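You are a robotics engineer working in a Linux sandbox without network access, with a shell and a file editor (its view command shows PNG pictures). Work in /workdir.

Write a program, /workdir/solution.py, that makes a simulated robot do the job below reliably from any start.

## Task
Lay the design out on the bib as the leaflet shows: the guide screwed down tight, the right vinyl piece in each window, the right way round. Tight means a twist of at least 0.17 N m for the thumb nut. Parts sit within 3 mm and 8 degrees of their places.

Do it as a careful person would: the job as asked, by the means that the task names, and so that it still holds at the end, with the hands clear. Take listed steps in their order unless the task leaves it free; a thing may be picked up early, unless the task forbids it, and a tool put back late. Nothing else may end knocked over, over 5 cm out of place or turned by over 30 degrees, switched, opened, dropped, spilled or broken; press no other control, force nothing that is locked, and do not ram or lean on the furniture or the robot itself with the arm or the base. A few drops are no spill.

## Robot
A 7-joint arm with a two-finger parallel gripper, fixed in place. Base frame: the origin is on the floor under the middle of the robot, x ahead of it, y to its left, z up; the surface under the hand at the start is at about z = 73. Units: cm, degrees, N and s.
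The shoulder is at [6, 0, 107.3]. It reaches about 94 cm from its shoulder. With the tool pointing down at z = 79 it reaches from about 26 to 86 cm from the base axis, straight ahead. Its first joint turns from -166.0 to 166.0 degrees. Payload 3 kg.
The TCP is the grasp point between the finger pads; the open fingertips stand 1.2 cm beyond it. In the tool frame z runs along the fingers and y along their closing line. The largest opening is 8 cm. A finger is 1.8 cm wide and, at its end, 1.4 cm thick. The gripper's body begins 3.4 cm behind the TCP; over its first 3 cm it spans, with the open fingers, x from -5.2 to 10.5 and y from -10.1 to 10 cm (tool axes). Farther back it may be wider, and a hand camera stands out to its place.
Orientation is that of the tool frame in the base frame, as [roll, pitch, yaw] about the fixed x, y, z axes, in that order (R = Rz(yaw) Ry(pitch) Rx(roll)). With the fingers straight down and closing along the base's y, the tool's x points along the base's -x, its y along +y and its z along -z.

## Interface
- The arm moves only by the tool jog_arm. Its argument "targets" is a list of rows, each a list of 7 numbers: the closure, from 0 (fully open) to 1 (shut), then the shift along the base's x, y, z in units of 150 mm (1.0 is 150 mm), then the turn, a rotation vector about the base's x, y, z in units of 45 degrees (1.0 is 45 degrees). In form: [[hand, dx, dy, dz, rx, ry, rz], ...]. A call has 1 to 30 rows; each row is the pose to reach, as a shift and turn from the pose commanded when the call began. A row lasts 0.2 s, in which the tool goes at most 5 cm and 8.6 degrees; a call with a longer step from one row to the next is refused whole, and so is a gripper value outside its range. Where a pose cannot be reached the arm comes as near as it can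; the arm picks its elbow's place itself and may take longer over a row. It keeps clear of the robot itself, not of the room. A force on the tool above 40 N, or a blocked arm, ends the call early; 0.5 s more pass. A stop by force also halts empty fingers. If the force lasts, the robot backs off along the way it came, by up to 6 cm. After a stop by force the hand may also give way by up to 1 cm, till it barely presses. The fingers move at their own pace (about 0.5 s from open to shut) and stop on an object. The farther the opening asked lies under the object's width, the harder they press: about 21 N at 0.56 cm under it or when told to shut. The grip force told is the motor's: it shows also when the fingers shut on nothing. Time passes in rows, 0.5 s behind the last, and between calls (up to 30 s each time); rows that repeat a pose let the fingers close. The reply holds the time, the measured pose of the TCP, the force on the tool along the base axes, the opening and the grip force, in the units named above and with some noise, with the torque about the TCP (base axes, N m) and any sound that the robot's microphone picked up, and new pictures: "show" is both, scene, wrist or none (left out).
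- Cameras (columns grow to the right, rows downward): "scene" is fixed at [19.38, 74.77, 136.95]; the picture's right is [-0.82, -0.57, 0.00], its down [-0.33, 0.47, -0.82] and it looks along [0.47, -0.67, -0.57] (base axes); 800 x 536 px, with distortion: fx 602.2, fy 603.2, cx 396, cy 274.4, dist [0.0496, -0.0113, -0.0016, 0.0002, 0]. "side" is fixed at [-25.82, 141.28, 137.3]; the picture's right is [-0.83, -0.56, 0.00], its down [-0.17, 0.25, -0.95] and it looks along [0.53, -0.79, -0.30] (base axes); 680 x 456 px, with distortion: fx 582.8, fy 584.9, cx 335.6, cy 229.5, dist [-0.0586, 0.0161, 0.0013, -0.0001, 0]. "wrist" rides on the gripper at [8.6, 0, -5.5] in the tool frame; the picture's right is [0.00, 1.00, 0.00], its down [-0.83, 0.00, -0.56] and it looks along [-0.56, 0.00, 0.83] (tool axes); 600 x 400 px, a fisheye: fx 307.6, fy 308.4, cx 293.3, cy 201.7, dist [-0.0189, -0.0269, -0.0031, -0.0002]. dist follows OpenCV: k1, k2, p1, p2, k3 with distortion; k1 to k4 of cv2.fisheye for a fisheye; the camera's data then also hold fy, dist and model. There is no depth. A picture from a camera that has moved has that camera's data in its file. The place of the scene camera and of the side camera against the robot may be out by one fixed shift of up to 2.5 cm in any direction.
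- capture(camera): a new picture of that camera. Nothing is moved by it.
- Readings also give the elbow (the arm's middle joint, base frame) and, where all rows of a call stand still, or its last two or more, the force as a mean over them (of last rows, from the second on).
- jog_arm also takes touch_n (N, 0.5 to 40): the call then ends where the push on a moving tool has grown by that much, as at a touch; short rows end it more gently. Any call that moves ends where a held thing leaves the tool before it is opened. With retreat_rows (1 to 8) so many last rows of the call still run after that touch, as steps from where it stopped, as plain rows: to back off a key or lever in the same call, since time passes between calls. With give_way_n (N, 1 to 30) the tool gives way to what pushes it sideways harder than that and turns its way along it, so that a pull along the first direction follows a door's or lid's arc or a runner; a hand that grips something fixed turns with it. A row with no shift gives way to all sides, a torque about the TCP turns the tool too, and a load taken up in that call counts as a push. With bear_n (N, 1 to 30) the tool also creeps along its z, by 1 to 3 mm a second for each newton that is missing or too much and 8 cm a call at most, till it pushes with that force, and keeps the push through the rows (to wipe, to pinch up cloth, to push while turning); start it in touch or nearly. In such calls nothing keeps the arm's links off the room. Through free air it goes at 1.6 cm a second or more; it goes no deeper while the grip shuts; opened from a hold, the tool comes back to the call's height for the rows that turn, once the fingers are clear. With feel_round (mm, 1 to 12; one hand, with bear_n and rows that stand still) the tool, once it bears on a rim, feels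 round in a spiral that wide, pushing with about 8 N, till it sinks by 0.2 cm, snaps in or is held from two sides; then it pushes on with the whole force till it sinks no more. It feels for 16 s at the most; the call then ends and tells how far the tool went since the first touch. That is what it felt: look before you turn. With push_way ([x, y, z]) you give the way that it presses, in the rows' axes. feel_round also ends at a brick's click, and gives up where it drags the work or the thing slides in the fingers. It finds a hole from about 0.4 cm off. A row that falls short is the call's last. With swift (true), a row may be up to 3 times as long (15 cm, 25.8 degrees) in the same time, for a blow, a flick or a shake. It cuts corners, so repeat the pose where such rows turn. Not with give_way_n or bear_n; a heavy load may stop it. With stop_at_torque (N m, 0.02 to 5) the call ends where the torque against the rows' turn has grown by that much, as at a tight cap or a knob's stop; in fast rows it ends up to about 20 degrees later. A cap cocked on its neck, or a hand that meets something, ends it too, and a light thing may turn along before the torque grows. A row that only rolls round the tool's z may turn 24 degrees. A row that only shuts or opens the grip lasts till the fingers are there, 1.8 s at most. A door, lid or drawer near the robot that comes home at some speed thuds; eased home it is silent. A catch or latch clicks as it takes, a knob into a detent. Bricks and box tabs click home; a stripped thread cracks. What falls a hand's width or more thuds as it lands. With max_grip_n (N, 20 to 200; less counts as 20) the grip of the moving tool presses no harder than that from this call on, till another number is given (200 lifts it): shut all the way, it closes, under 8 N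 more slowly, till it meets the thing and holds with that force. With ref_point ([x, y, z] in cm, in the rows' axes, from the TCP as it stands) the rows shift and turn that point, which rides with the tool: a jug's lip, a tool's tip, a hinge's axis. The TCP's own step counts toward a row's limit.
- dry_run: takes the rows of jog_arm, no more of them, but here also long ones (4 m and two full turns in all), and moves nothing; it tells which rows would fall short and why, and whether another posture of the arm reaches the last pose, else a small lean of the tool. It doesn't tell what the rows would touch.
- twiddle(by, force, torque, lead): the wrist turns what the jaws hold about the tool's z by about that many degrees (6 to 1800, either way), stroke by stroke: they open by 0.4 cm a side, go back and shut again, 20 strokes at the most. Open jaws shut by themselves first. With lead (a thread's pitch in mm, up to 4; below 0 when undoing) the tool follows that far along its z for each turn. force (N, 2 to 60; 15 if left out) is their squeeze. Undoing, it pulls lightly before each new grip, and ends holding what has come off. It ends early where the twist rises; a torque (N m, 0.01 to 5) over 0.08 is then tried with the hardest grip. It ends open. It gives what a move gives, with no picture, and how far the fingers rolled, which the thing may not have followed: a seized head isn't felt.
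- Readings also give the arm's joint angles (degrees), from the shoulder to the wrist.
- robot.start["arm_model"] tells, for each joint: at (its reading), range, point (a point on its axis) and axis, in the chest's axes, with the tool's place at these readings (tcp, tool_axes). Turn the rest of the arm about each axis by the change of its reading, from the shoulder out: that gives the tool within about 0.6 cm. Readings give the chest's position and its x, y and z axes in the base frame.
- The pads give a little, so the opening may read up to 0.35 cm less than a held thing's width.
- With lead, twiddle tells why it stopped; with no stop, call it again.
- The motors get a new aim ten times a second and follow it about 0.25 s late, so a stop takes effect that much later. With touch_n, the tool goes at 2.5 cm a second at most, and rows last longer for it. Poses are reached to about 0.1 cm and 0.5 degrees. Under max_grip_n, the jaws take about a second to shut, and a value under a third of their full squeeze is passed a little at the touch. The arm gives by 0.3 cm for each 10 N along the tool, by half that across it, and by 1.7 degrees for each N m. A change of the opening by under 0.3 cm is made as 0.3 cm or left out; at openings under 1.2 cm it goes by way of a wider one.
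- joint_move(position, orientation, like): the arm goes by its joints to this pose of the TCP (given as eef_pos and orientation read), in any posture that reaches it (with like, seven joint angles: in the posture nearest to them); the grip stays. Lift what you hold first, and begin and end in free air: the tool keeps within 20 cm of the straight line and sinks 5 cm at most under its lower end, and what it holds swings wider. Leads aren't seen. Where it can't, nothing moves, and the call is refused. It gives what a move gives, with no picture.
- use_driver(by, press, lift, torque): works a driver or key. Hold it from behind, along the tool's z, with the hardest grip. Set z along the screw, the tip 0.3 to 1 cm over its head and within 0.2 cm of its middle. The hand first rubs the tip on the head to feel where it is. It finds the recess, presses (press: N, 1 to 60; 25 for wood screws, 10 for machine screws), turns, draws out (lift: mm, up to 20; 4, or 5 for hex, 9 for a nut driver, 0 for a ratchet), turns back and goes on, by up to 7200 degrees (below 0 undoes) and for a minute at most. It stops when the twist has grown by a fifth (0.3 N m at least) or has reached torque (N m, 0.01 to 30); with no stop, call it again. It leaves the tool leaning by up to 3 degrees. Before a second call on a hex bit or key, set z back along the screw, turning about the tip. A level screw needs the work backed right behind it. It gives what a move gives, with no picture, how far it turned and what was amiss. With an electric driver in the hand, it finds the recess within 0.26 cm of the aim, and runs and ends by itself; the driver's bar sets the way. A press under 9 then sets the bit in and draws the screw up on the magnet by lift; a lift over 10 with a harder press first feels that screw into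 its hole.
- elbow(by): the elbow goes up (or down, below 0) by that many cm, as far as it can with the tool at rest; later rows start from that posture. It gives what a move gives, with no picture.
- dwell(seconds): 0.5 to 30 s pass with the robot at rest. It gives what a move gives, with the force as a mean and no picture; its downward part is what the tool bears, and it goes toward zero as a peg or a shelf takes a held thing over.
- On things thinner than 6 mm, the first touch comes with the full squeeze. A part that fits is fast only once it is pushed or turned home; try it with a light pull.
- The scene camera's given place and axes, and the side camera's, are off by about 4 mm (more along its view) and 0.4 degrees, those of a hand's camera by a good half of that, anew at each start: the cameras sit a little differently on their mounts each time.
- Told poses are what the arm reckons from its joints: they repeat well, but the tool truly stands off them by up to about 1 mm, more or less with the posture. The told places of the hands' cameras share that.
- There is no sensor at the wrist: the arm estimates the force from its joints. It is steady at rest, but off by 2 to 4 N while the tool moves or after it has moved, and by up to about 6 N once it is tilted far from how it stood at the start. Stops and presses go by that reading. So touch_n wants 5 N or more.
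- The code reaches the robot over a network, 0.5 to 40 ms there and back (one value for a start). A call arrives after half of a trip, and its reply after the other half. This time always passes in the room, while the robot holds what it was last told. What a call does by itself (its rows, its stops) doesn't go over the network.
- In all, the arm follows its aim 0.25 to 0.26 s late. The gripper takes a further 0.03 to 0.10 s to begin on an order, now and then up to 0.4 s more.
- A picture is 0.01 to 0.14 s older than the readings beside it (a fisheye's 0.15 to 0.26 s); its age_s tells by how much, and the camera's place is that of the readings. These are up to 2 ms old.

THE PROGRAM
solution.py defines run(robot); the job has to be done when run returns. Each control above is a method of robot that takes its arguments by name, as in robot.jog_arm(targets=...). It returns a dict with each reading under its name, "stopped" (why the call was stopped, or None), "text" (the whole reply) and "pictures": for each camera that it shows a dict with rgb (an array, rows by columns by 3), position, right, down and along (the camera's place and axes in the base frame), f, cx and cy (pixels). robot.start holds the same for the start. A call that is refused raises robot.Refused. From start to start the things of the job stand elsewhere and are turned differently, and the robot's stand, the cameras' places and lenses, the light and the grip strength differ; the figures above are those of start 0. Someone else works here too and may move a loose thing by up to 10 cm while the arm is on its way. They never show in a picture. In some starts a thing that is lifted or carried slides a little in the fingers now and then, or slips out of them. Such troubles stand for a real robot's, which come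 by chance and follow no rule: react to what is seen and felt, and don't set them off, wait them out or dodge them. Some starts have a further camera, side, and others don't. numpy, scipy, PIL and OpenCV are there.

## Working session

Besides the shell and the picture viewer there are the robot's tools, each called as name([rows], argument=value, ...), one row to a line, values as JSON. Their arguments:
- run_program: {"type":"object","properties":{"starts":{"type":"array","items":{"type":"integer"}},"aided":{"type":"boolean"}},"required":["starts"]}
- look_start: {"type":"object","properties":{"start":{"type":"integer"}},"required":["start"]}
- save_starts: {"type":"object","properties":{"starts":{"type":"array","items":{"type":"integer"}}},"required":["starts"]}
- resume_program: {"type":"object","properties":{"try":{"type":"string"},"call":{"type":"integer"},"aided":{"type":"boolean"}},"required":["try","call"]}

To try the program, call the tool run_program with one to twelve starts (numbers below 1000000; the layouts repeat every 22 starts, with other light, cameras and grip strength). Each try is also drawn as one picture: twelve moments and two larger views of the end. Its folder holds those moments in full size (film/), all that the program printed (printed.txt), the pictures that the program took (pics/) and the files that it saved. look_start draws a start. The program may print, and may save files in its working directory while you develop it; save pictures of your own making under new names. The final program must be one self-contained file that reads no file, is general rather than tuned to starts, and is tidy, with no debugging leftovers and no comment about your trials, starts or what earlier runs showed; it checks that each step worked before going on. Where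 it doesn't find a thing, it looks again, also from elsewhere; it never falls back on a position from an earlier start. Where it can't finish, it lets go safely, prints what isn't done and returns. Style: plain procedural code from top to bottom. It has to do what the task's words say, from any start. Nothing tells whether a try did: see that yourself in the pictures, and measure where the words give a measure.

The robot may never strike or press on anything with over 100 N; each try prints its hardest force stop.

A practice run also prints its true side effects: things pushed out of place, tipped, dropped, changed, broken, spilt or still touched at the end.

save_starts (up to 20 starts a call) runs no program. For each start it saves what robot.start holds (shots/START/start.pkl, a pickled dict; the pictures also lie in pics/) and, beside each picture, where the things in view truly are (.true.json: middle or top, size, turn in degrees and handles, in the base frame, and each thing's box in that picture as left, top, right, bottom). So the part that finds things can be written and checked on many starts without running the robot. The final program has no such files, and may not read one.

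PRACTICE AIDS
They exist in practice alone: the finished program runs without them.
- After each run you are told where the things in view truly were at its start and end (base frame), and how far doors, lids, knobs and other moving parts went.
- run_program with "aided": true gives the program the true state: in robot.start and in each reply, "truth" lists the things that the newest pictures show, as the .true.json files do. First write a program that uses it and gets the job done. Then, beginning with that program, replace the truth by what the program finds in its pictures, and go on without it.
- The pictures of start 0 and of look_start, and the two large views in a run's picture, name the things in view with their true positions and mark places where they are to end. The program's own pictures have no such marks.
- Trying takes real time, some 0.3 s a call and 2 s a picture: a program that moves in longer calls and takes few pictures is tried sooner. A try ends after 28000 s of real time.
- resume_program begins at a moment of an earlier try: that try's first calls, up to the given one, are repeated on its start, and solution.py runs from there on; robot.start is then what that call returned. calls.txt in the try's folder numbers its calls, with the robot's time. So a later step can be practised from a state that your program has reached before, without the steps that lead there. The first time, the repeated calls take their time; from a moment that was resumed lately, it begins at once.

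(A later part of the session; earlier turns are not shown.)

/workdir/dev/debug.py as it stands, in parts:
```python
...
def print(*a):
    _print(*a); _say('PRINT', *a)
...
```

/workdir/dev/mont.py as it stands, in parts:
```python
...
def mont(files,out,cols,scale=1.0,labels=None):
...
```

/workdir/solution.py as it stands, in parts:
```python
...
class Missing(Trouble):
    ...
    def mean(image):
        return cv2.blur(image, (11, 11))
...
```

run_program(starts=[8800,8801,8802,8803,8804,8805,8806,8807,8808,8809,8810])

```text
start 8800: the program ran to its end; ended at 1423 s after 592 calls; force stops 0; side effects: none; picture: runs/083_start8800/film.png
truly, at the start (base frame, cm): pressing jig middle [67.9, 3.4, 75.0], turned -91.0 degrees; vinyl letter middle [61.5, -17.6, 74.5], turned 168.0 degrees; vinyl letter middle [42.0, -12.1, 74.0], turned -134.0 degrees; vinyl heart motif middle [70.6, -19.9, 74.5], turned -15.0 degrees; vinyl letter middle [82.1, -22.9, 74.5], turned 95.0 degrees; vinyl letter middle [81.6, -35.6, 74.5], turned 39.0 degrees; vinyl diamond motif middle [75.2, -28.4, 74.5], turned 53.0 degrees; vinyl letter middle [82.6, -29.6, 74.5], turned 63.0 degrees; vinyl flower motif middle [67.0, -27.1, 74.5], turned -177.0 degrees; placement guide middle [69.3, 40.9, 75.0], turned -179.0 degrees; thumb nut middle [58.1, 28.6, 74.2], turned 43.0 degrees; thumb nut middle [81.7, 28.6, 74.2], turned -94.0 degrees; vinyl star motif middle [59.2, -28.0, 74.5], turned -98.0 degrees
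truly, at the end (base frame, cm): pressing jig middle [67.8, 3.5, 75.0], turned -91.0 degrees; vinyl letter middle [70.9, -0.1, 76.4], turned -91.0 degrees; vinyl letter middle [71.0, 7.0, 76.4], turned -91.0 degrees; vinyl heart motif middle [64.8, 3.6, 76.4], turned -91.0 degrees; vinyl letter middle [70.8, -3.8, 76.4], turned -91.0 degrees; vinyl letter middle [71.2, 10.6, 76.4], turned -91.0 degrees; vinyl diamond motif middle [65.9, -0.1, 76.4], turned -91.0 degrees; vinyl letter middle [71.0, 3.4, 76.4], turned -91.0 degrees; vinyl flower motif middle [66.1, 7.1, 76.4], turned -91.0 degrees; placement guide middle [69.2, 3.5, 76.9], turned -91.0 degrees; thumb nut middle [63.0, -6.6, 76.5], turned 3.0 degrees; thumb nut middle [63.5, 13.8, 76.5], turned -57.0 degrees; vinyl star motif middle [59.2, -28.0, 74.5], turned -98.0 degrees; transfer tray middle [70.0, -28.0, 73.6], turned -90.0 degrees
Mishap: the heart does not seem to lie in its window.
Done.

start 8801: the program ran to its end; ended at 1318 s after 524 calls; force stops 0; side effects: none; picture: runs/083_start8801/film.png
truly, at the start (base frame, cm): pressing jig middle [70.9, 9.8, 75.0], turned -87.0 degrees; vinyl letter middle [42.1, -11.8, 74.0], turned -77.0 degrees; vinyl letter middle [49.7, -10.4, 74.0], turned -177.0 degrees; vinyl heart motif middle [67.4, -13.6, 74.5], turned 103.0 degrees; vinyl letter middle [75.7, -13.4, 74.5], turned 13.0 degrees; vinyl letter middle [75.2, -33.1, 74.5], turned -45.0 degrees; vinyl diamond motif middle [83.2, -29.7, 74.5], turned -148.0 degrees; vinyl letter middle [72.0, -21.5, 74.5], turned 155.0 degrees; vinyl flower motif middle [78.2, -19.9, 74.5], turned 47.0 degrees; placement guide middle [69.7, 46.4, 75.0], turned 178.0 degrees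; thumb nut middle [61.0, 32.8, 74.2], turned 138.0 degrees; thumb nut middle [74.2, 33.9, 74.2], turned 88.0 degrees; vinyl star motif middle [59.2, -23.0, 74.5], turned -98.0 degrees; vinyl ring motif middle [66.4, -30.2, 74.5], turned -85.0 degrees; transfer tray middle [70.0, -23.0, 73.6], turned -90.0 degrees
truly, at the end (base frame, cm): pressing jig middle [70.8, 9.8, 75.0], turned -87.0 degrees; vinyl letter middle [74.1, 6.4, 76.4], turned -87.0 degrees; vinyl letter middle [73.8, 13.5, 76.4], turned -87.0 degrees; vinyl heart motif middle [67.8, 9.6, 76.4], turned -86.0 degrees; vinyl letter middle [74.4, 2.8, 76.4], turned -87.0 degrees; vinyl letter middle [73.6, 17.1, 76.4], turned -87.0 degrees; vinyl diamond motif middle [69.2, 6.1, 76.4], turned -86.0 degrees; vinyl letter middle [74.0, 10.0, 76.4], turned -87.0 degrees; vinyl flower motif middle [68.8, 13.2, 76.4], turned -87.0 degrees; placement guide middle [72.2, 9.9, 76.9], turned -87.0 degrees; thumb nut middle [66.9, -0.7, 76.5], turned 86.0 degrees; thumb nut middle [65.8, 19.7, 76.5], turned 75.0 degrees; vinyl star motif middle [59.2, -23.1, 74.5], turned -98.0 degrees
Done.

start 8802: the program ran to its end; ended at 1355 s after 553 calls; force stops 0; side effects: none; picture: runs/083_start8802/film.png
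truly, at the start (base frame, cm): pressing jig middle [71.3, 9.7, 75.0], turned 81.0 degrees; vinyl letter middle [59.6, -30.3, 74.5], turned 111.0 degrees; vinyl letter middle [53.6, -7.8, 74.0], turned 146.0 degrees; vinyl heart motif middle [66.4, -15.8, 74.5], turned -80.0 degrees; vinyl letter middle [74.3, -32.1, 74.5], turned -29.0 degrees; vinyl letter middle [81.0, -30.5, 74.5], turned 15.0 degrees; vinyl diamond motif middle [73.6, -23.0, 74.5], turned -87.0 degrees; vinyl letter middle [77.0, -15.9, 74.5], turned 117.0 degrees; vinyl flower motif middle [83.5, -23.1, 74.5], turned 163.0 degrees; placement guide middle [68.7, 47.1, 75.0], turned -177.0 degrees; thumb nut middle [59.9, 33.4, 74.2], turned -157.0 degrees; thumb nut middle [76.3, 36.1, 74.2], turned 26.0 degrees
truly, at the end (base frame, cm): pressing jig middle [71.2, 9.7, 75.0], turned 81.0 degrees; vinyl letter middle [68.7, 13.9, 76.4], turned 81.0 degrees; vinyl letter middle [67.5, 6.6, 76.4], turned 81.0 degrees; vinyl heart motif middle [74.2, 9.3, 76.4], turned 82.0 degrees; vinyl letter middle [69.3, 17.4, 76.4], turned 81.0 degrees; vinyl letter middle [67.0, 3.2, 76.4], turned 81.0 degrees; vinyl diamond motif middle [73.6, 13.0, 76.4], turned 81.0 degrees; vinyl letter middle [68.1, 10.3, 76.4], turned 81.0 degrees; vinyl flower motif middle [72.5, 5.9, 76.4], turned 81.0 degrees; placement guide middle [69.9, 10.0, 76.9], turned 81.0 degrees; thumb nut middle [77.3, 19.1, 76.5], turned 163.0 degrees; thumb nut middle [74.1, -1.0, 76.5], turned 8.0 degrees; vinyl star motif middle [59.2, -23.0, 74.5], turned -98.0 degrees
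Mishap: the K is no longer where it was.
Done.

start 8803: the program ran to its end; ended at 1603 s after 536 calls; force stops 0; side effects: none; picture: runs/083_start8803/film.png
truly, at the start (base frame, cm): pressing jig middle [71.9, 4.3, 75.0], turned -91.0 degrees; vinyl letter middle [48.3, -15.7, 74.0], turned 7.0 degrees; vinyl letter middle [61.8, -19.2, 74.5], turned -119.0 degrees; vinyl heart motif middle [80.0, -21.4, 74.5], turned 83.0 degrees; vinyl letter middle [67.4, -18.1, 74.5], turned 10.0 degrees; vinyl letter middle [67.5, -29.9, 74.5], turned -40.0 degrees; vinyl diamond motif middle [73.6, -28.0, 74.5], turned -87.0 degrees; vinyl letter middle [80.6, -28.1, 74.5], turned 145.0 degrees; vinyl flower motif middle [73.7, -18.1, 74.5], turned -149.0 degrees; placement guide middle [68.2, 39.7, 75.0], turned 179.0 degrees; thumb nut middle [59.8, 28.2, 74.2], turned -1.0 degrees; thumb nut middle [77.6, 28.7, 74.2], turned 42.0 degrees; vinyl star motif middle [59.2, -28.0, 74.5], turned -98.0 degrees; transfer tray middle [70.0, -28.0, 73.6], turned -90.0 degrees
truly, at the end (base frame, cm): pressing jig middle [71.9, 4.3, 75.0], turned -90.0 degrees; vinyl letter middle [75.0, 0.7, 76.4], turned -90.0 degrees; vinyl letter middle [75.2, 7.9, 76.4], turned -91.0 degrees; vinyl heart motif middle [68.8, 4.4, 76.4], turned -90.0 degrees; vinyl letter middle [75.0, -2.9, 76.4], turned -91.0 degrees; vinyl letter middle [75.2, 11.5, 76.4], turned -90.0 degrees; vinyl diamond motif middle [70.1, 0.8, 76.4], turned -91.0 degrees; vinyl letter middle [75.0, 4.3, 76.4], turned -90.0 degrees; vinyl flower motif middle [70.1, 8.0, 76.4], turned -90.0 degrees; placement guide middle [73.3, 4.3, 76.9], turned -91.0 degrees; thumb nut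 middle [67.3, -5.9, 76.5], turned -18.0 degrees; thumb nut middle [67.4, 14.5, 76.5], turned 66.0 degrees; vinyl star motif middle [59.2, -28.0, 74.5], turned -98.0 degrees; guide tray middle [68.2, 36.6, 73.6], turned -91.0 degrees
Done.

start 8804: the program ran to its end; ended at 1326 s after 538 calls; force stops 0; side effects: none; picture: runs/083_start8804/film.png
truly, at the start (base frame, cm): pressing jig middle [64.4, 17.9, 75.0], turned -7.0 degrees; vinyl letter middle [59.1, -3.7, 74.5], turned -40.0 degrees; vinyl letter middle [58.8, -18.8, 74.5], turned -153.0 degrees; vinyl heart motif middle [67.7, -7.2, 74.5], turned -77.0 degrees; vinyl letter middle [66.4, -13.0, 74.5], turned -94.0 degrees; vinyl letter middle [81.5, -16.1, 74.5], turned -36.0 degrees; vinyl diamond motif middle [79.3, -22.0, 74.5], turned -9.0 degrees; vinyl letter middle [73.0, -23.8, 74.5], turned -95.0 degrees; vinyl flower motif middle [79.8, -4.3, 74.5], turned 176.0 degrees; placement guide middle [70.0, 55.1, 75.0], turned -180.0 degrees; thumb nut middle [62.4, 42.0, 74.2], turned -122.0 degrees; thumb nut middle [75.0, 42.8, 74.2], turned 90.0 degrees; vinyl star motif middle [59.2, -13.0, 74.5], turned -98.0 degrees; vinyl ring motif middle [66.4, -20.2, 74.5], turned -85.0 degrees; transfer tray middle [70.0, -13.0, 73.6], turned -90.0 degrees
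truly, at the end (base frame, cm): pressing jig middle [64.3, 17.9, 75.0], turned -7.0 degrees; vinyl letter middle [68.2, 20.6, 76.4], turned -7.0 degrees; vinyl letter middle [61.1, 21.5, 76.4], turned -7.0 degrees; vinyl heart motif middle [64.0, 14.9, 76.4], turned -7.0 degrees; vinyl letter middle [71.8, 20.2, 76.4], turned -7.0 degrees; vinyl letter middle [57.5, 22.0, 76.4], turned -7.0 degrees; vinyl diamond motif middle [67.6, 15.7, 76.4], turned -7.0 degrees; vinyl letter middle [64.7, 21.1, 76.4], turned -7.0 degrees; vinyl flower motif middle [60.4, 16.6, 76.4], turned -7.0 degrees; placement guide middle [64.4, 19.3, 76.9], turned -7.0 degrees; thumb nut middle [73.9, 12.2, 76.5], turned -159.0 degrees; thumb nut middle [53.6, 14.7, 76.5], turned 91.0 degrees; vinyl star motif middle [59.2, -13.0, 74.5], turned -98.0 degrees
Mishap: the L is no longer where it was.
Done.

start 8805: the program ran to its end; ended at 1345 s after 536 calls; force stops 0; side effects: none; picture: runs/083_start8805/film.png
truly, at the start (base frame, cm): pressing jig middle [62.5, 0.4, 75.0], turned -160.0 degrees; vinyl letter middle [41.0, -34.7, 74.0], turned -83.0 degrees; vinyl letter middle [51.5, -34.6, 74.0], turned 100.0 degrees; vinyl heart motif middle [66.4, -25.8, 74.5], turned -80.0 degrees; vinyl letter middle [82.4, -37.8, 74.5], turned 46.0 degrees; vinyl letter middle [75.0, -23.0, 74.5], turned 166.0 degrees; vinyl diamond motif middle [69.9, -34.9, 74.5], turned -28.0 degrees; vinyl letter middle [77.0, -40.6, 74.5], turned -5.0 degrees; vinyl flower motif middle [83.3, -25.8, 74.5], turned 77.0 degrees; placement guide middle [71.2, 39.6, 75.0], turned 179.0 degrees; thumb nut middle [60.5, 29.1, 74.2], turned -92.0 degrees; thumb nut middle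 [80.0, 27.9, 74.2], turned -28.0 degrees; guide tray middle [71.1, 36.5, 73.6], turned -91.0 degrees
truly, at the end (base frame, cm): pressing jig middle [62.4, 0.4, 75.0], turned -161.0 degrees; vinyl letter middle [60.1, -3.8, 76.4], turned -160.0 degrees; vinyl letter middle [66.9, -1.5, 76.4], turned -161.0 degrees; vinyl heart motif middle [61.4, 3.2, 76.4], turned -161.0 degrees; vinyl letter middle [56.7, -5.0, 76.4], turned -160.0 degrees; vinyl letter middle [70.3, -0.2, 76.4], turned -161.0 degrees; vinyl diamond motif middle [58.5, 1.0, 76.4], turned -160.0 degrees; vinyl letter middle [63.6, -2.7, 76.4], turned -161.0 degrees; vinyl flower motif middle [65.2, 3.3, 76.4], turned -160.0 degrees; placement guide middle [62.9, -0.9, 76.9], turned -161.0 degrees; thumb nut middle [51.3, 1.2, 76.5], turned -118.0 degrees; thumb nut middle [70.5, 8.0, 76.5], turned -4.0 degrees; vinyl star motif middle [59.2, -33.0, 74.5], turned -98.0 degrees
Done.

start 8806: the program ran to its end; ended at 1355 s after 548 calls; force stops 0; side effects: none; picture: runs/083_start8806/film.png
truly, at the start (base frame, cm): pressing jig middle [64.3, 10.9, 75.0], turned -3.0 degrees; vinyl letter middle [54.6, -6.3, 74.0], turned -79.0 degrees; vinyl letter middle [42.9, -8.9, 74.0], turned -83.0 degrees; vinyl heart motif middle [63.6, -15.3, 74.5], turned 175.0 degrees; vinyl letter middle [66.4, -23.0, 74.5], turned -94.0 degrees; vinyl letter middle [80.9, -14.5, 74.5], turned 72.0 degrees; vinyl diamond motif middle [78.3, -21.7, 74.5], turned -124.0 degrees; vinyl letter middle [72.9, -29.6, 74.5], turned 148.0 degrees; vinyl flower motif middle [79.3, -28.2, 74.5], turned 7.0 degrees; placement guide middle [68.4, 44.2, 75.0], turned -180.0 degrees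; thumb nut middle [63.5, 31.9, 74.2], turned 90.0 degrees; thumb nut middle [79.8, 31.6, 74.2], turned 108.0 degrees; vinyl star motif middle [59.2, -23.0, 74.5], turned -98.0 degrees; guide tray middle [68.5, 41.1, 73.6], turned -90.0 degrees
truly, at the end (base frame, cm): pressing jig middle [64.2, 10.9, 75.0], turned -3.0 degrees; vinyl letter middle [67.9, 14.0, 76.4], turned -4.0 degrees; vinyl letter middle [60.7, 14.3, 76.4], turned -3.0 degrees; vinyl heart motif middle [64.0, 7.9, 76.4], turned -3.0 degrees; vinyl letter middle [71.6, 13.7, 76.4], turned -3.0 degrees; vinyl letter middle [57.2, 14.5, 76.4], turned -3.0 degrees; vinyl diamond motif middle [67.6, 8.9, 76.4], turned -3.0 degrees; vinyl letter middle [64.3, 14.1, 76.4], turned -3.0 degrees; vinyl flower motif middle [60.5, 9.3, 76.4], turned -3.0 degrees; placement guide middle [64.2, 12.3, 76.9], turned -3.0 degrees; thumb nut middle [74.2, 5.9, 76.5], turned 73.0 degrees; thumb nut middle [53.8, 7.0, 76.5], turned 122.0 degrees; guide tray middle [68.3, 41.3, 73.6], turned -89.0 degrees; vinyl star motif middle [59.2, -23.0, 74.5], turned -98.0 degrees
Mishap: the flower is no longer where it was.
Done.

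start 8807: the program ran to its end; ended at 1342 s after 536 calls; force stops 0; side effects: none; picture: runs/083_start8807/film.png
truly, at the start (base frame, cm): pressing jig middle [60.5, 7.0, 75.0], turned -162.0 degrees; vinyl letter middle [60.5, -30.7, 74.5], turned 44.0 degrees; vinyl letter middle [45.9, -21.6, 74.0], turned 126.0 degrees; vinyl heart motif middle [66.2, -18.0, 74.5], turned -113.0 degrees; vinyl letter middle [66.4, -23.0, 74.5], turned -94.0 degrees; vinyl letter middle [81.9, -23.2, 74.5], turned -102.0 degrees; vinyl diamond motif middle [83.1, -14.7, 74.5], turned 56.0 degrees; vinyl letter middle [80.9, -28.9, 74.5], turned 175.0 degrees; vinyl flower motif middle [72.6, -26.4, 74.5], turned 25.0 degrees; placement guide middle [68.2, 46.8, 75.0], turned 177.0 degrees; thumb nut middle [64.1, 26.9, 73.7], turned 81.0 degrees; thumb nut middle [80.8, 34.9, 74.2], turned 45.0 degrees
truly, at the end (base frame, cm): pressing jig middle [60.4, 7.0, 75.0], turned -162.0 degrees; vinyl letter middle [58.1, 2.9, 76.4], turned -162.0 degrees; vinyl letter middle [64.9, 5.1, 76.4], turned -162.0 degrees; vinyl heart motif middle [59.5, 9.9, 76.4], turned -162.0 degrees; vinyl letter middle [54.6, 1.8, 76.4], turned -162.0 degrees; vinyl letter middle [68.3, 6.2, 76.4], turned -162.0 degrees; vinyl diamond motif middle [56.5, 7.7, 76.4], turned -161.0 degrees; vinyl letter middle [61.5, 4.0, 76.4], turned -162.0 degrees; vinyl flower motif middle [63.3, 9.8, 76.4], turned -162.0 degrees; placement guide middle [60.9, 5.7, 76.9], turned -162.0 degrees; thumb nut middle [68.7, 14.5, 76.5], turned 76.0 degrees; thumb nut middle [49.3, 8.1, 76.5], turned 73.0 degrees; vinyl star motif middle [59.2, -23.0, 74.5], turned -98.0 degrees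; transfer tray middle [70.0, -23.0, 73.6], turned -90.0 degrees
Done.

start 8808: the program ran to its end; ended at 1334 s after 531 calls; force stops 0; side effects: none; picture: runs/083_start8808/film.png
truly, at the start (base frame, cm): pressing jig middle [66.9, 11.2, 75.0], turned -91.0 degrees; vinyl letter middle [37.6, -18.6, 74.0], turned -51.0 degrees; vinyl letter middle [47.5, -7.1, 74.0], turned 84.0 degrees; vinyl heart motif middle [81.4, -15.2, 74.5], turned -100.0 degrees; vinyl letter middle [76.0, -32.8, 74.5], turned -25.0 degrees; vinyl letter middle [63.9, -14.7, 74.5], turned 173.0 degrees; vinyl diamond motif middle [77.3, -26.3, 74.5], turned 42.0 degrees; vinyl letter middle [83.2, -31.8, 74.5], turned -65.0 degrees; vinyl flower motif middle [78.7, -20.6, 74.5], turned 90.0 degrees; placement guide middle [69.2, 47.5, 75.0], turned 176.0 degrees; thumb nut middle [63.5, 35.5, 74.2], turned 86.0 degrees; thumb nut middle [72.3, 34.3, 74.2], turned -66.0 degrees; vinyl star motif middle [59.2, -23.0, 74.5], turned -98.0 degrees; vinyl ring motif middle [66.4, -30.2, 74.5], turned -85.0 degrees; transfer tray middle [70.0, -23.0, 73.6], turned -90.0 degrees
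truly, at the end (base frame, cm): pressing jig middle [66.8, 11.2, 75.0], turned -91.0 degrees; vinyl letter middle [69.9, 7.5, 76.4], turned -91.0 degrees; vinyl letter middle [70.1, 14.7, 76.4], turned -91.0 degrees; vinyl heart motif middle [63.8, 11.2, 76.4], turned -90.0 degrees; vinyl letter middle [70.0, 4.0, 76.4], turned -91.0 degrees; vinyl letter middle [70.1, 18.4, 76.4], turned -91.0 degrees; vinyl diamond motif middle [65.0, 7.5, 76.4], turned -91.0 degrees; vinyl letter middle [70.1, 11.1, 76.4], turned -90.0 degrees; vinyl flower motif middle [65.0, 14.8, 76.4], turned -90.0 degrees; placement guide middle [68.2, 11.1, 76.9], turned -91.0 degrees; thumb nut middle [62.2, 1.0, 76.5], turned 45.0 degrees; thumb nut middle [62.4, 21.4, 76.5], turned -86.0 degrees; vinyl star motif middle [59.2, -23.0, 74.5], turned -98.0 degrees
Done.

start 8809: the program ran to its end; ended at 1345 s after 535 calls; force stops 0; side effects: none; picture: runs/083_start8809/film.png
truly, at the start (base frame, cm): pressing jig middle [61.0, 3.1, 75.0], turned -171.0 degrees; vinyl letter middle [49.0, -28.3, 74.0], turned 62.0 degrees; vinyl letter middle [59.9, -19.3, 74.5], turned -160.0 degrees; vinyl heart motif middle [73.1, -25.2, 74.5], turned -11.0 degrees; vinyl letter middle [79.4, -31.3, 74.5], turned -5.0 degrees; vinyl letter middle [80.4, -23.7, 74.5], turned 180.0 degrees; vinyl diamond motif middle [65.8, -28.7, 74.5], turned -13.0 degrees; vinyl letter middle [72.9, -37.8, 74.5], turned 163.0 degrees; vinyl flower motif middle [82.1, -37.3, 74.5], turned -98.0 degrees; placement guide middle [72.9, 44.5, 75.0], turned 178.0 degrees; thumb nut middle [62.4, 22.3, 73.7], turned -173.0 degrees; thumb nut middle [79.4, 33.7, 74.2], turned -170.0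 degrees; vinyl star motif middle [59.2, -28.0, 74.5], turned -98.0 degrees; transfer tray middle [70.0, -28.0, 73.6], turned -90.0 degrees; vinyl ring motif middle [66.4, -35.2, 74.5], turned -85.0 degrees
truly, at the end (base frame, cm): pressing jig middle [60.9, 3.1, 75.0], turned -171.0 degrees; vinyl letter middle [57.9, -0.8, 76.4], turned -171.0 degrees; vinyl letter middle [65.0, 0.4, 76.4], turned -171.0 degrees; vinyl heart motif middle [60.5, 6.0, 76.4], turned -171.0 degrees; vinyl letter middle [54.3, -1.2, 76.4], turned -171.0 degrees; vinyl letter middle [68.6, 0.9, 76.4], turned -171.0 degrees; vinyl diamond motif middle [57.1, 4.2, 76.4], turned -171.0 degrees; vinyl letter middle [61.4, -0.1, 76.4], turned -171.0 degrees; vinyl flower motif middle [64.3, 5.4, 76.4], turned -171.0 degrees; placement guide middle [61.2, 1.6, 76.9], turned -171.0 degrees; thumb nut middle [70.4, 9.0, 76.5], turned 166.0 degrees; thumb nut middle [50.2, 6.0, 76.5], turned -160.0 degrees; vinyl star motif middle [59.2, -28.0, 74.5], turned -98.0 degrees; transfer tray middle [70.0, -28.0, 73.6], turned -90.0 degrees
Done.

start 8810: the program ran to its end; ended at 1384 s after 565 calls; force stops 0; side effects: none; picture: runs/083_start8810/film.png
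truly, at the start (base frame, cm): pressing jig middle [68.1, 11.1, 75.0], turned -88.0 degrees; vinyl letter middle [50.1, -12.5, 74.0], turned 86.0 degrees; vinyl letter middle [40.4, -14.1, 74.0], turned -106.0 degrees; vinyl heart motif middle [72.8, -19.4, 74.5], turned 59.0 degrees; vinyl letter middle [66.4, -23.0, 74.5], turned -94.0 degrees; vinyl letter middle [78.4, -13.9, 74.5], turned 106.0 degrees; vinyl diamond motif middle [71.8, -28.4, 74.5], turned 179.0 degrees; vinyl letter middle [79.1, -29.8, 74.5], turned -82.0 degrees; vinyl flower motif middle [80.0, -19.3, 74.5], turned 169.0 degrees; placement guide middle [71.5, 46.7, 75.0], turned -8.0 degrees; thumb nut middle [59.1, 33.8, 74.2], turned 156.0 degrees; thumb nut middle [73.8, 34.9, 74.2], turned 88.0 degrees; guide tray middle [69.1, 44.2, 73.6], turned -92.0 degrees
truly, at the end (base frame, cm): pressing jig middle [68.1, 11.1, 75.0], turned -88.0 degrees; vinyl letter middle [71.5, 7.7, 76.4], turned -88.0 degrees; vinyl letter middle [71.2, 14.9, 76.4], turned -88.0 degrees; vinyl heart motif middle [65.1, 11.1, 76.4], turned -88.0 degrees; vinyl letter middle [71.6, 4.2, 76.4], turned -88.0 degrees; vinyl letter middle [71.0, 18.5, 76.4], turned -88.0 degrees; vinyl diamond motif middle [66.5, 7.6, 76.4], turned -88.0 degrees; vinyl letter middle [71.3, 11.4, 76.4], turned -88.0 degrees; vinyl flower motif middle [66.3, 14.7, 76.4], turned -88.0 degrees; placement guide middle [69.5, 11.2, 76.9], turned -88.0 degrees; thumb nut middle [63.9, 0.8, 76.5], turned 94.0 degrees; thumb nut middle [63.2, 21.2, 76.5], turned 108.0 degrees; vinyl star motif middle [59.2, -23.0, 74.5], turned -98.0 degrees
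Mishap: the nut is no longer where it was.
Done.
```

```bash
cd /workdir && md5sum solution.py final_082.py runs/083_start8810/solution.py runs/082_start6611/solution.py && python - <<'E'
import numpy as np, sys, glob, cv2
sys.path.insert(0,'dev'); from mont import mont
# per start: K U heart Y L diamond C flower, guide, two nuts (x y each), as reported at the end
D={6611:"74.1 9.7 74.1 16.9 67.9 13.3 74.2 6.2 74.0 20.5 69.1 9.6 74.1 13.3 69.1 16.9 72.3 13.3 66.5 3.1 66.3 23.5",
6612:"58.7 -3.4 65.7 -2.4 61.4 3.3 55.0 -3.9 69.4 -2.0 58.0 1.5 62.2 -2.9 65.2 2.5 62.0 -1.1 71.3 6.1 51.1 3.4",
6613:"61.9 2.9 69.0 1.7 66.4 8.5 58.3 3.5 72.6 1.2 62.6 7.9 65.3 2.3 69.7 6.8 65.7 4.1 56.5 11.5 76.6 8.4",
6614:"62.8 2.8 55.8 4.3 58.0 -2.6 66.3 2.1 52.2 5.1 61.7 -2.0 59.4 3.5 54.7 -0.6 58.9 1.8 67.7 -6.1 47.7 -1.9",
6615:"70.7 5.7 70.9 12.9 64.5 9.5 70.7 2.1 71.0 16.5 65.7 5.8 70.8 9.3 65.8 13.1 69.0 9.4 62.8 -0.7 63.3 19.7",
6616:"69.5 10.2 70.5 17.3 63.8 14.7 68.9 6.6 71.1 20.9 64.5 10.9 70.0 13.7 65.5 18.0 68.2 14.0 61.0 4.8 63.8 25.0",
6617:"63.9 4.4 71.0 4.8 67.1 10.9 60.3 4.2 74.7 5.0 63.7 9.5 67.5 4.7 70.9 9.8 67.4 6.5 56.8 11.8 77.2 13.0",
6618:"55.9 -5.6 63.0 -5.5 59.3 0.7 52.3 -5.6 66.6 -5.4 55.7 -0.6 59.4 -5.5 62.9 -0.4 59.4 -3.7 49.1 2.0 69.5 2.4",
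6619:"70.8 0.3 71.2 7.5 64.8 4.3 70.6 -3.3 71.4 11.1 65.9 0.6 70.9 4.0 66.2 7.8 69.2 4.0 62.8 -5.8 63.9 14.6",
6620:"76.8 -3.0 76.6 4.3 70.5 0.4 76.9 -6.6 76.5 7.8 71.8 -3.1 76.8 0.6 71.6 4.1 74.9 0.6 68.7 10.6 69.2 -9.8",
6621:"70.9 19.4 63.7 20.0 66.8 13.6 74.6 19.2 60.2 20.4 70.6 14.5 67.5 19.8 63.4 15.1 67.2 18.0 56.6 13.0 76.9 11.2",
8800:"70.9 -0.1 71.0 7.0 64.8 3.6 70.8 -3.8 71.2 10.6 65.9 -0.1 71.0 3.4 66.1 7.1 69.2 3.5 63.0 -6.6 63.5 13.8",
8801:"74.1 6.4 73.8 13.5 67.8 9.6 74.4 2.8 73.6 17.1 69.2 6.1 74.0 10.0 68.8 13.2 72.2 9.9 66.9 -0.7 65.8 19.7",
8802:"68.7 13.9 67.5 6.6 74.2 9.3 69.3 17.4 67.0 3.2 73.6 13.0 68.1 10.3 72.5 5.9 69.9 10.0 77.3 19.1 74.1 -1.0",
8803:"75.0 0.7 75.2 7.9 68.8 4.4 75.0 -2.9 75.2 11.5 70.1 0.8 75.0 4.3 70.1 8.0 73.3 4.3 67.3 -5.9 67.4 14.5",
8804:"68.2 20.6 61.1 21.5 64.0 14.9 71.8 20.2 57.5 22.0 67.6 15.7 64.7 21.1 60.4 16.6 64.4 19.3 73.9 12.2 53.6 14.7",
8805:"60.1 -3.8 66.9 -1.5 61.4 3.2 56.7 -5.0 70.3 -0.2 58.5 1.0 63.6 -2.7 65.2 3.3 62.9 -0.9 51.3 1.2 70.5 8.0",
8806:"67.9 14.0 60.7 14.3 64.0 7.9 71.6 13.7 57.2 14.5 67.6 8.9 64.3 14.1 60.5 9.3 64.2 12.3 74.2 5.9 53.8 7.0",
8807:"58.1 2.9 64.9 5.1 59.5 9.9 54.6 1.8 68.3 6.2 56.5 7.7 61.5 4.0 63.3 9.8 60.9 5.7 68.7 14.5 49.3 8.1",
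8808:"69.9 7.5 70.1 14.7 63.8 11.2 70.0 4.0 70.1 18.4 65.0 7.5 70.1 11.1 65.0 14.8 68.2 11.1 62.2 1.0 62.4 21.4",
8809:"57.9 -0.8 65.0 0.4 60.5 6.0 54.3 -1.2 68.6 0.9 57.1 4.2 61.4 -0.1 64.3 5.4 61.2 1.6 70.4 9.0 50.2 6.0",
8810:"71.5 7.7 71.2 14.9 65.1 11.1 71.6 4.2 71.0 18.5 66.5 7.6 71.3 11.4 66.3 14.7 69.5 11.2 63.9 0.8 63.2 21.2"}
W=np.array([3.6+1.9j,-3.6+1.9j,-4.3j,7.2+1.9j,-7.2+1.9j,3.6-3.1j,1.9j,-3.6-3.1j,0.1j])
for s,t in D.items():
    v=np.array(t.split(),float); p=v[::2]+1j*v[1::2]; m=p[9:].mean(); u=(p[9]-p[10])/abs(p[9]-p[10])
    if ((p[8]-m)/u).imag<0: u=-u
    print(s,'%.1f'%(10*abs((p[:9]-m)/u-5.8j-W).max()),end=' mm; ')
ims=[];labs=[]
for d in sorted(glob.glob('runs/08[23]_*')):
    f=sorted(glob.glob(d+'/pics/*_wrist.png'))[-1]; ims.append(cv2.imread(f)[20:300,130:470]); labs.append(d[-4:])
mont(ims,'dev/a.png',6,0.95,labs)
def seq(d): return sorted(glob.glob(d+'/pics/*_wrist.png'))
print()
for d in ('runs/082_start6616','runs/082_start6621','runs/083_start8800'): print(d,[f.split('/')[-1][:3] for f in seq(d)])
E
```

```text
86003c290a849339ba91b0f77032ab6c  solution.py
86003c290a849339ba91b0f77032ab6c  final_082.py
86003c290a849339ba91b0f77032ab6c  runs/083_start8810/solution.py
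86003c290a849339ba91b0f77032ab6c  runs/082_start6611/solution.py
6611 1.3 mm; 6612 1.1 mm; 6613 1.2 mm; 6614 1.2 mm; 6615 1.3 mm; 6616 1.8 mm; 6617 1.9 mm; 6618 0.9 mm; 6619 1.4 mm; 6620 1.5 mm; 6621 1.7 mm; 8800 1.0 mm; 8801 1.6 mm; 8802 1.1 mm; 8803 1.4 mm; 8804 1.1 mm; 8805 1.7 mm; 8806 1.5 mm; 8807 1.2 mm; 8808 1.0 mm; 8809 1.6 mm; 8810 1.8 mm; 
runs/082_start6616 ['000', '005', '013', '015', '023', '025', '028', '030', '033', '042', '046', '050', '054', '057', '061', '065', '073', '077', '083', '087', '092', '096', '100', '110', '113', '118', '122', '126', '131', '135', '138', '141', '150', '155', '157', '161', '165', '169', '172', '178', '181', '184', '189', '198', '200', '238', '241', '245', '247', '251', '254', '259', '262', '267', '270', '272', '281', '283', '320', '322', '326', '330', '333', '338', '345', '347', '352', '356', '358', '362', '366', '369', '375', '379', '381', '386', '390', '392', '396', '401', '404', '409', '415', '417', '422', '426', '428', '433', '437', '440', '445', '449', '451', '456', '460', '462', '467', '471', '474', '479', '483', '485', '490', '494', '496', '501', '505', '508', '513', '518', '520', '525', '530', '532', '537', '541', '544', '549', '553', '555', '560', '564', '566', '570', '575', '578', '583', '587', '589', '594', '598', '600', '604', '606']
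runs/082_start6621 ['000', '005', '013', '015', '023', '025', '028', '030', '033', '042', '046', '050', '054', '057', '061', '065', '073', '077', '083', '087', '092', '097', '100', '110', '113', '118', '122', '126', '132', '135', '139', '141', '150', '155', '157', '161', '165', '169', '172', '178', '181', '184', '193', '195', '232', '235', '239', '241', '245', '248', '253', '256', '261', '264', '266', '275', '277', '313', '316', '320', '324', '327', '332', '337', '339', '345', '349', '351', '355', '359', '362', '367', '372', '374', '379', '383', '385', '389', '393', '396', '402', '406', '408', '413', '417', '419', '423', '428', '431', '436', '440', '442', '447', '451', '453', '458', '462', '465', '470', '474', '476', '481', '485', '487', '492', '496', '499', '504', '508', '510', '515', '519', '521', '525', '530', '533', '538', '543', '545', '550', '554', '556', '560', '565', '568', '573', '577', '579', '584', '588', '590', '594', '596']
runs/083_start8800 ['000', '005', '007', '010', '012', '020', '022', '025', '032', '038', '042', '046', '050', '053', '057', '061', '069', '073', '079', '083', '088', '092', '096', '102', '106', '109', '111', '121', '126', '129', '133', '137', '141', '145', '151', '155', '157', '166', '169', '207', '209', '213', '215', '220', '223', '227', '230', '235', '239', '241', '249', '251', '288', '291', '295', '299', '302', '307', '313', '315', '320', '324', '326', '330', '334', '337', '343', '347', '349', '354', '358', '360', '365', '369', '372', '377', '384', '386', '392', '396', '398', '402', '406', '409', '414', '418', '420', '426', '430', '432', '436', '440', '443', '448', '452', '455', '460', '464', '466', '470', '474', '477', '482', '486', '489', '494', '498', '500', '504', '508', '511', '516', '520', '523', '528', '533', '538', '543', '548',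 '553', '557', '559', '565', '567', '571', '575', '578', '583', '587', '589', '594', '598', '600', '605', '609', '612', '617', '622', '624', '629', '634', '636', '641', '643']
```

View /workdir/dev/a.png

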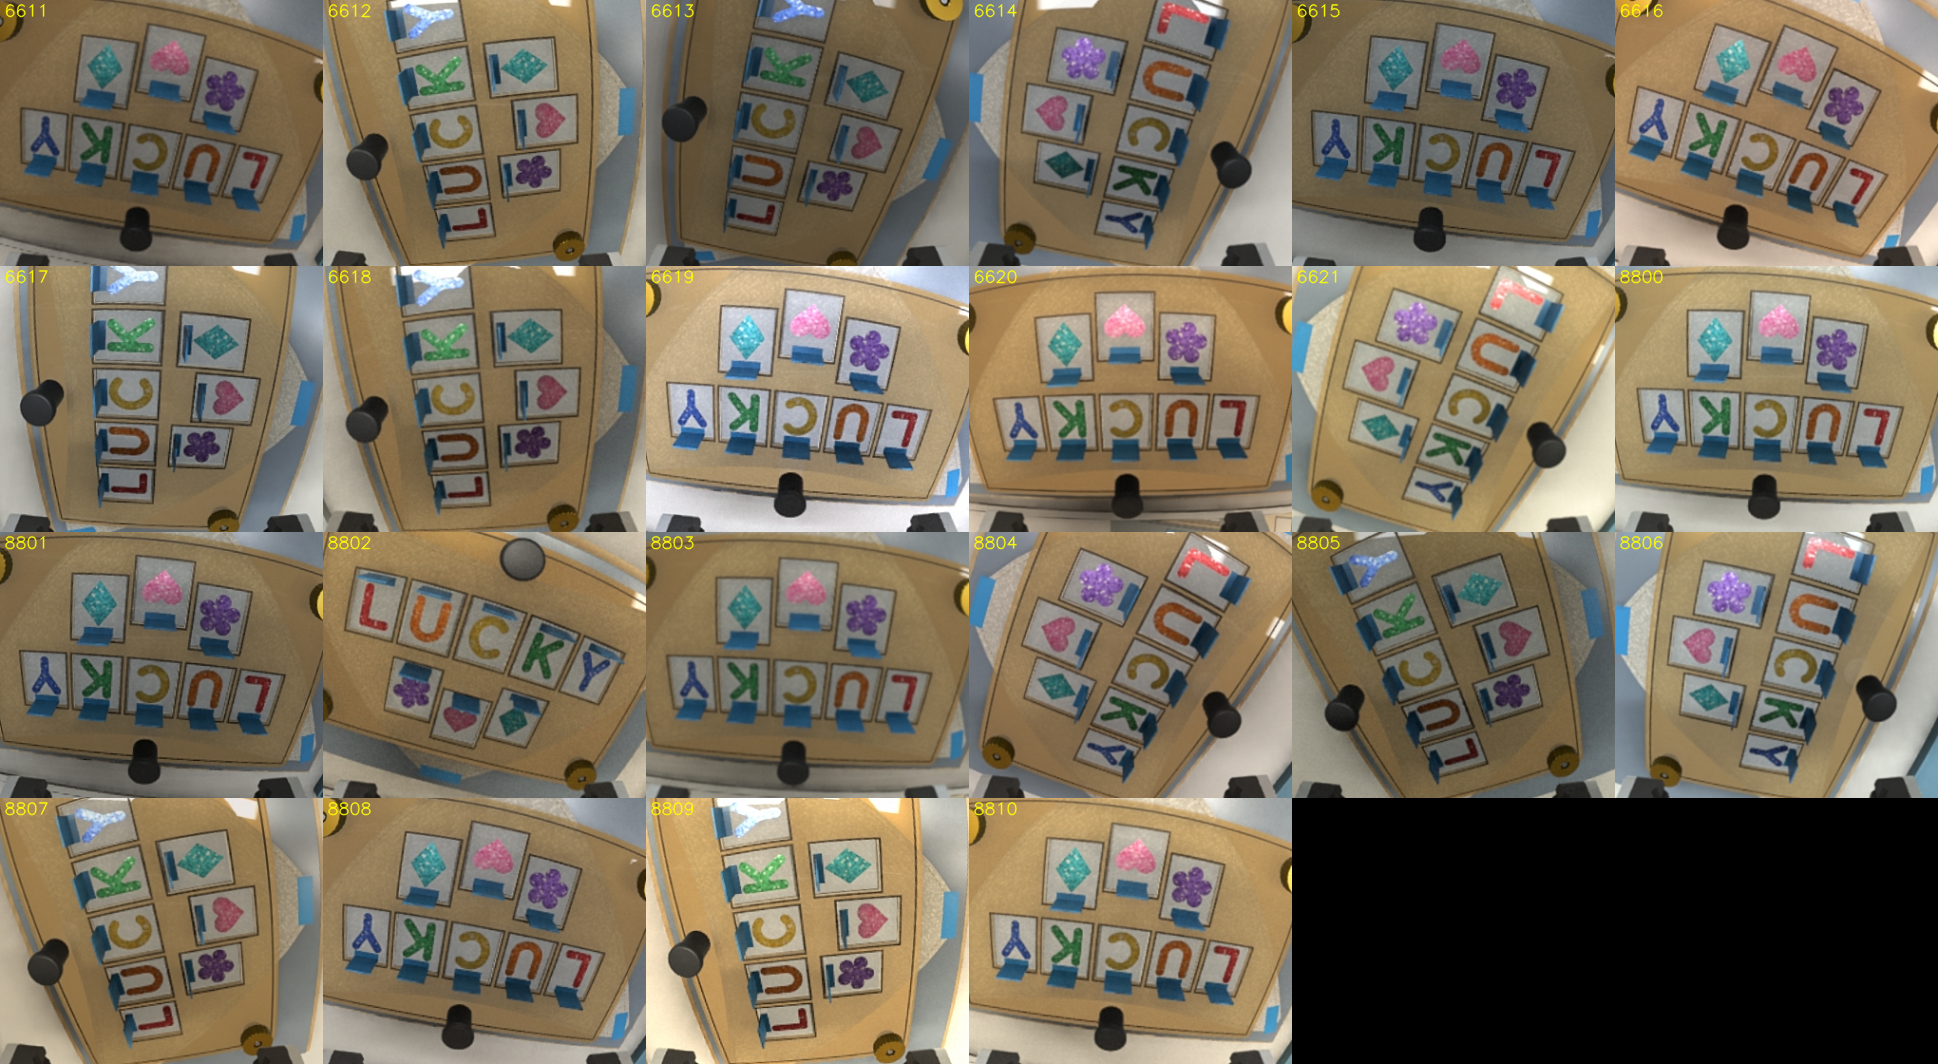

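```bash
cd /workdir && md5sum solution.py final_082.py 2>/dev/null; python3 -m py_compile solution.py && echo compiles; wc -l solution.py; grep -nE "open\(|np\.load|imread|imwrite|pickle|truth|\.save\(" solution.py | head
```

```text
86003c290a849339ba91b0f77032ab6c  solution.py
86003c290a849339ba91b0f77032ab6c  final_082.py
compiles
1311 solution.py
```

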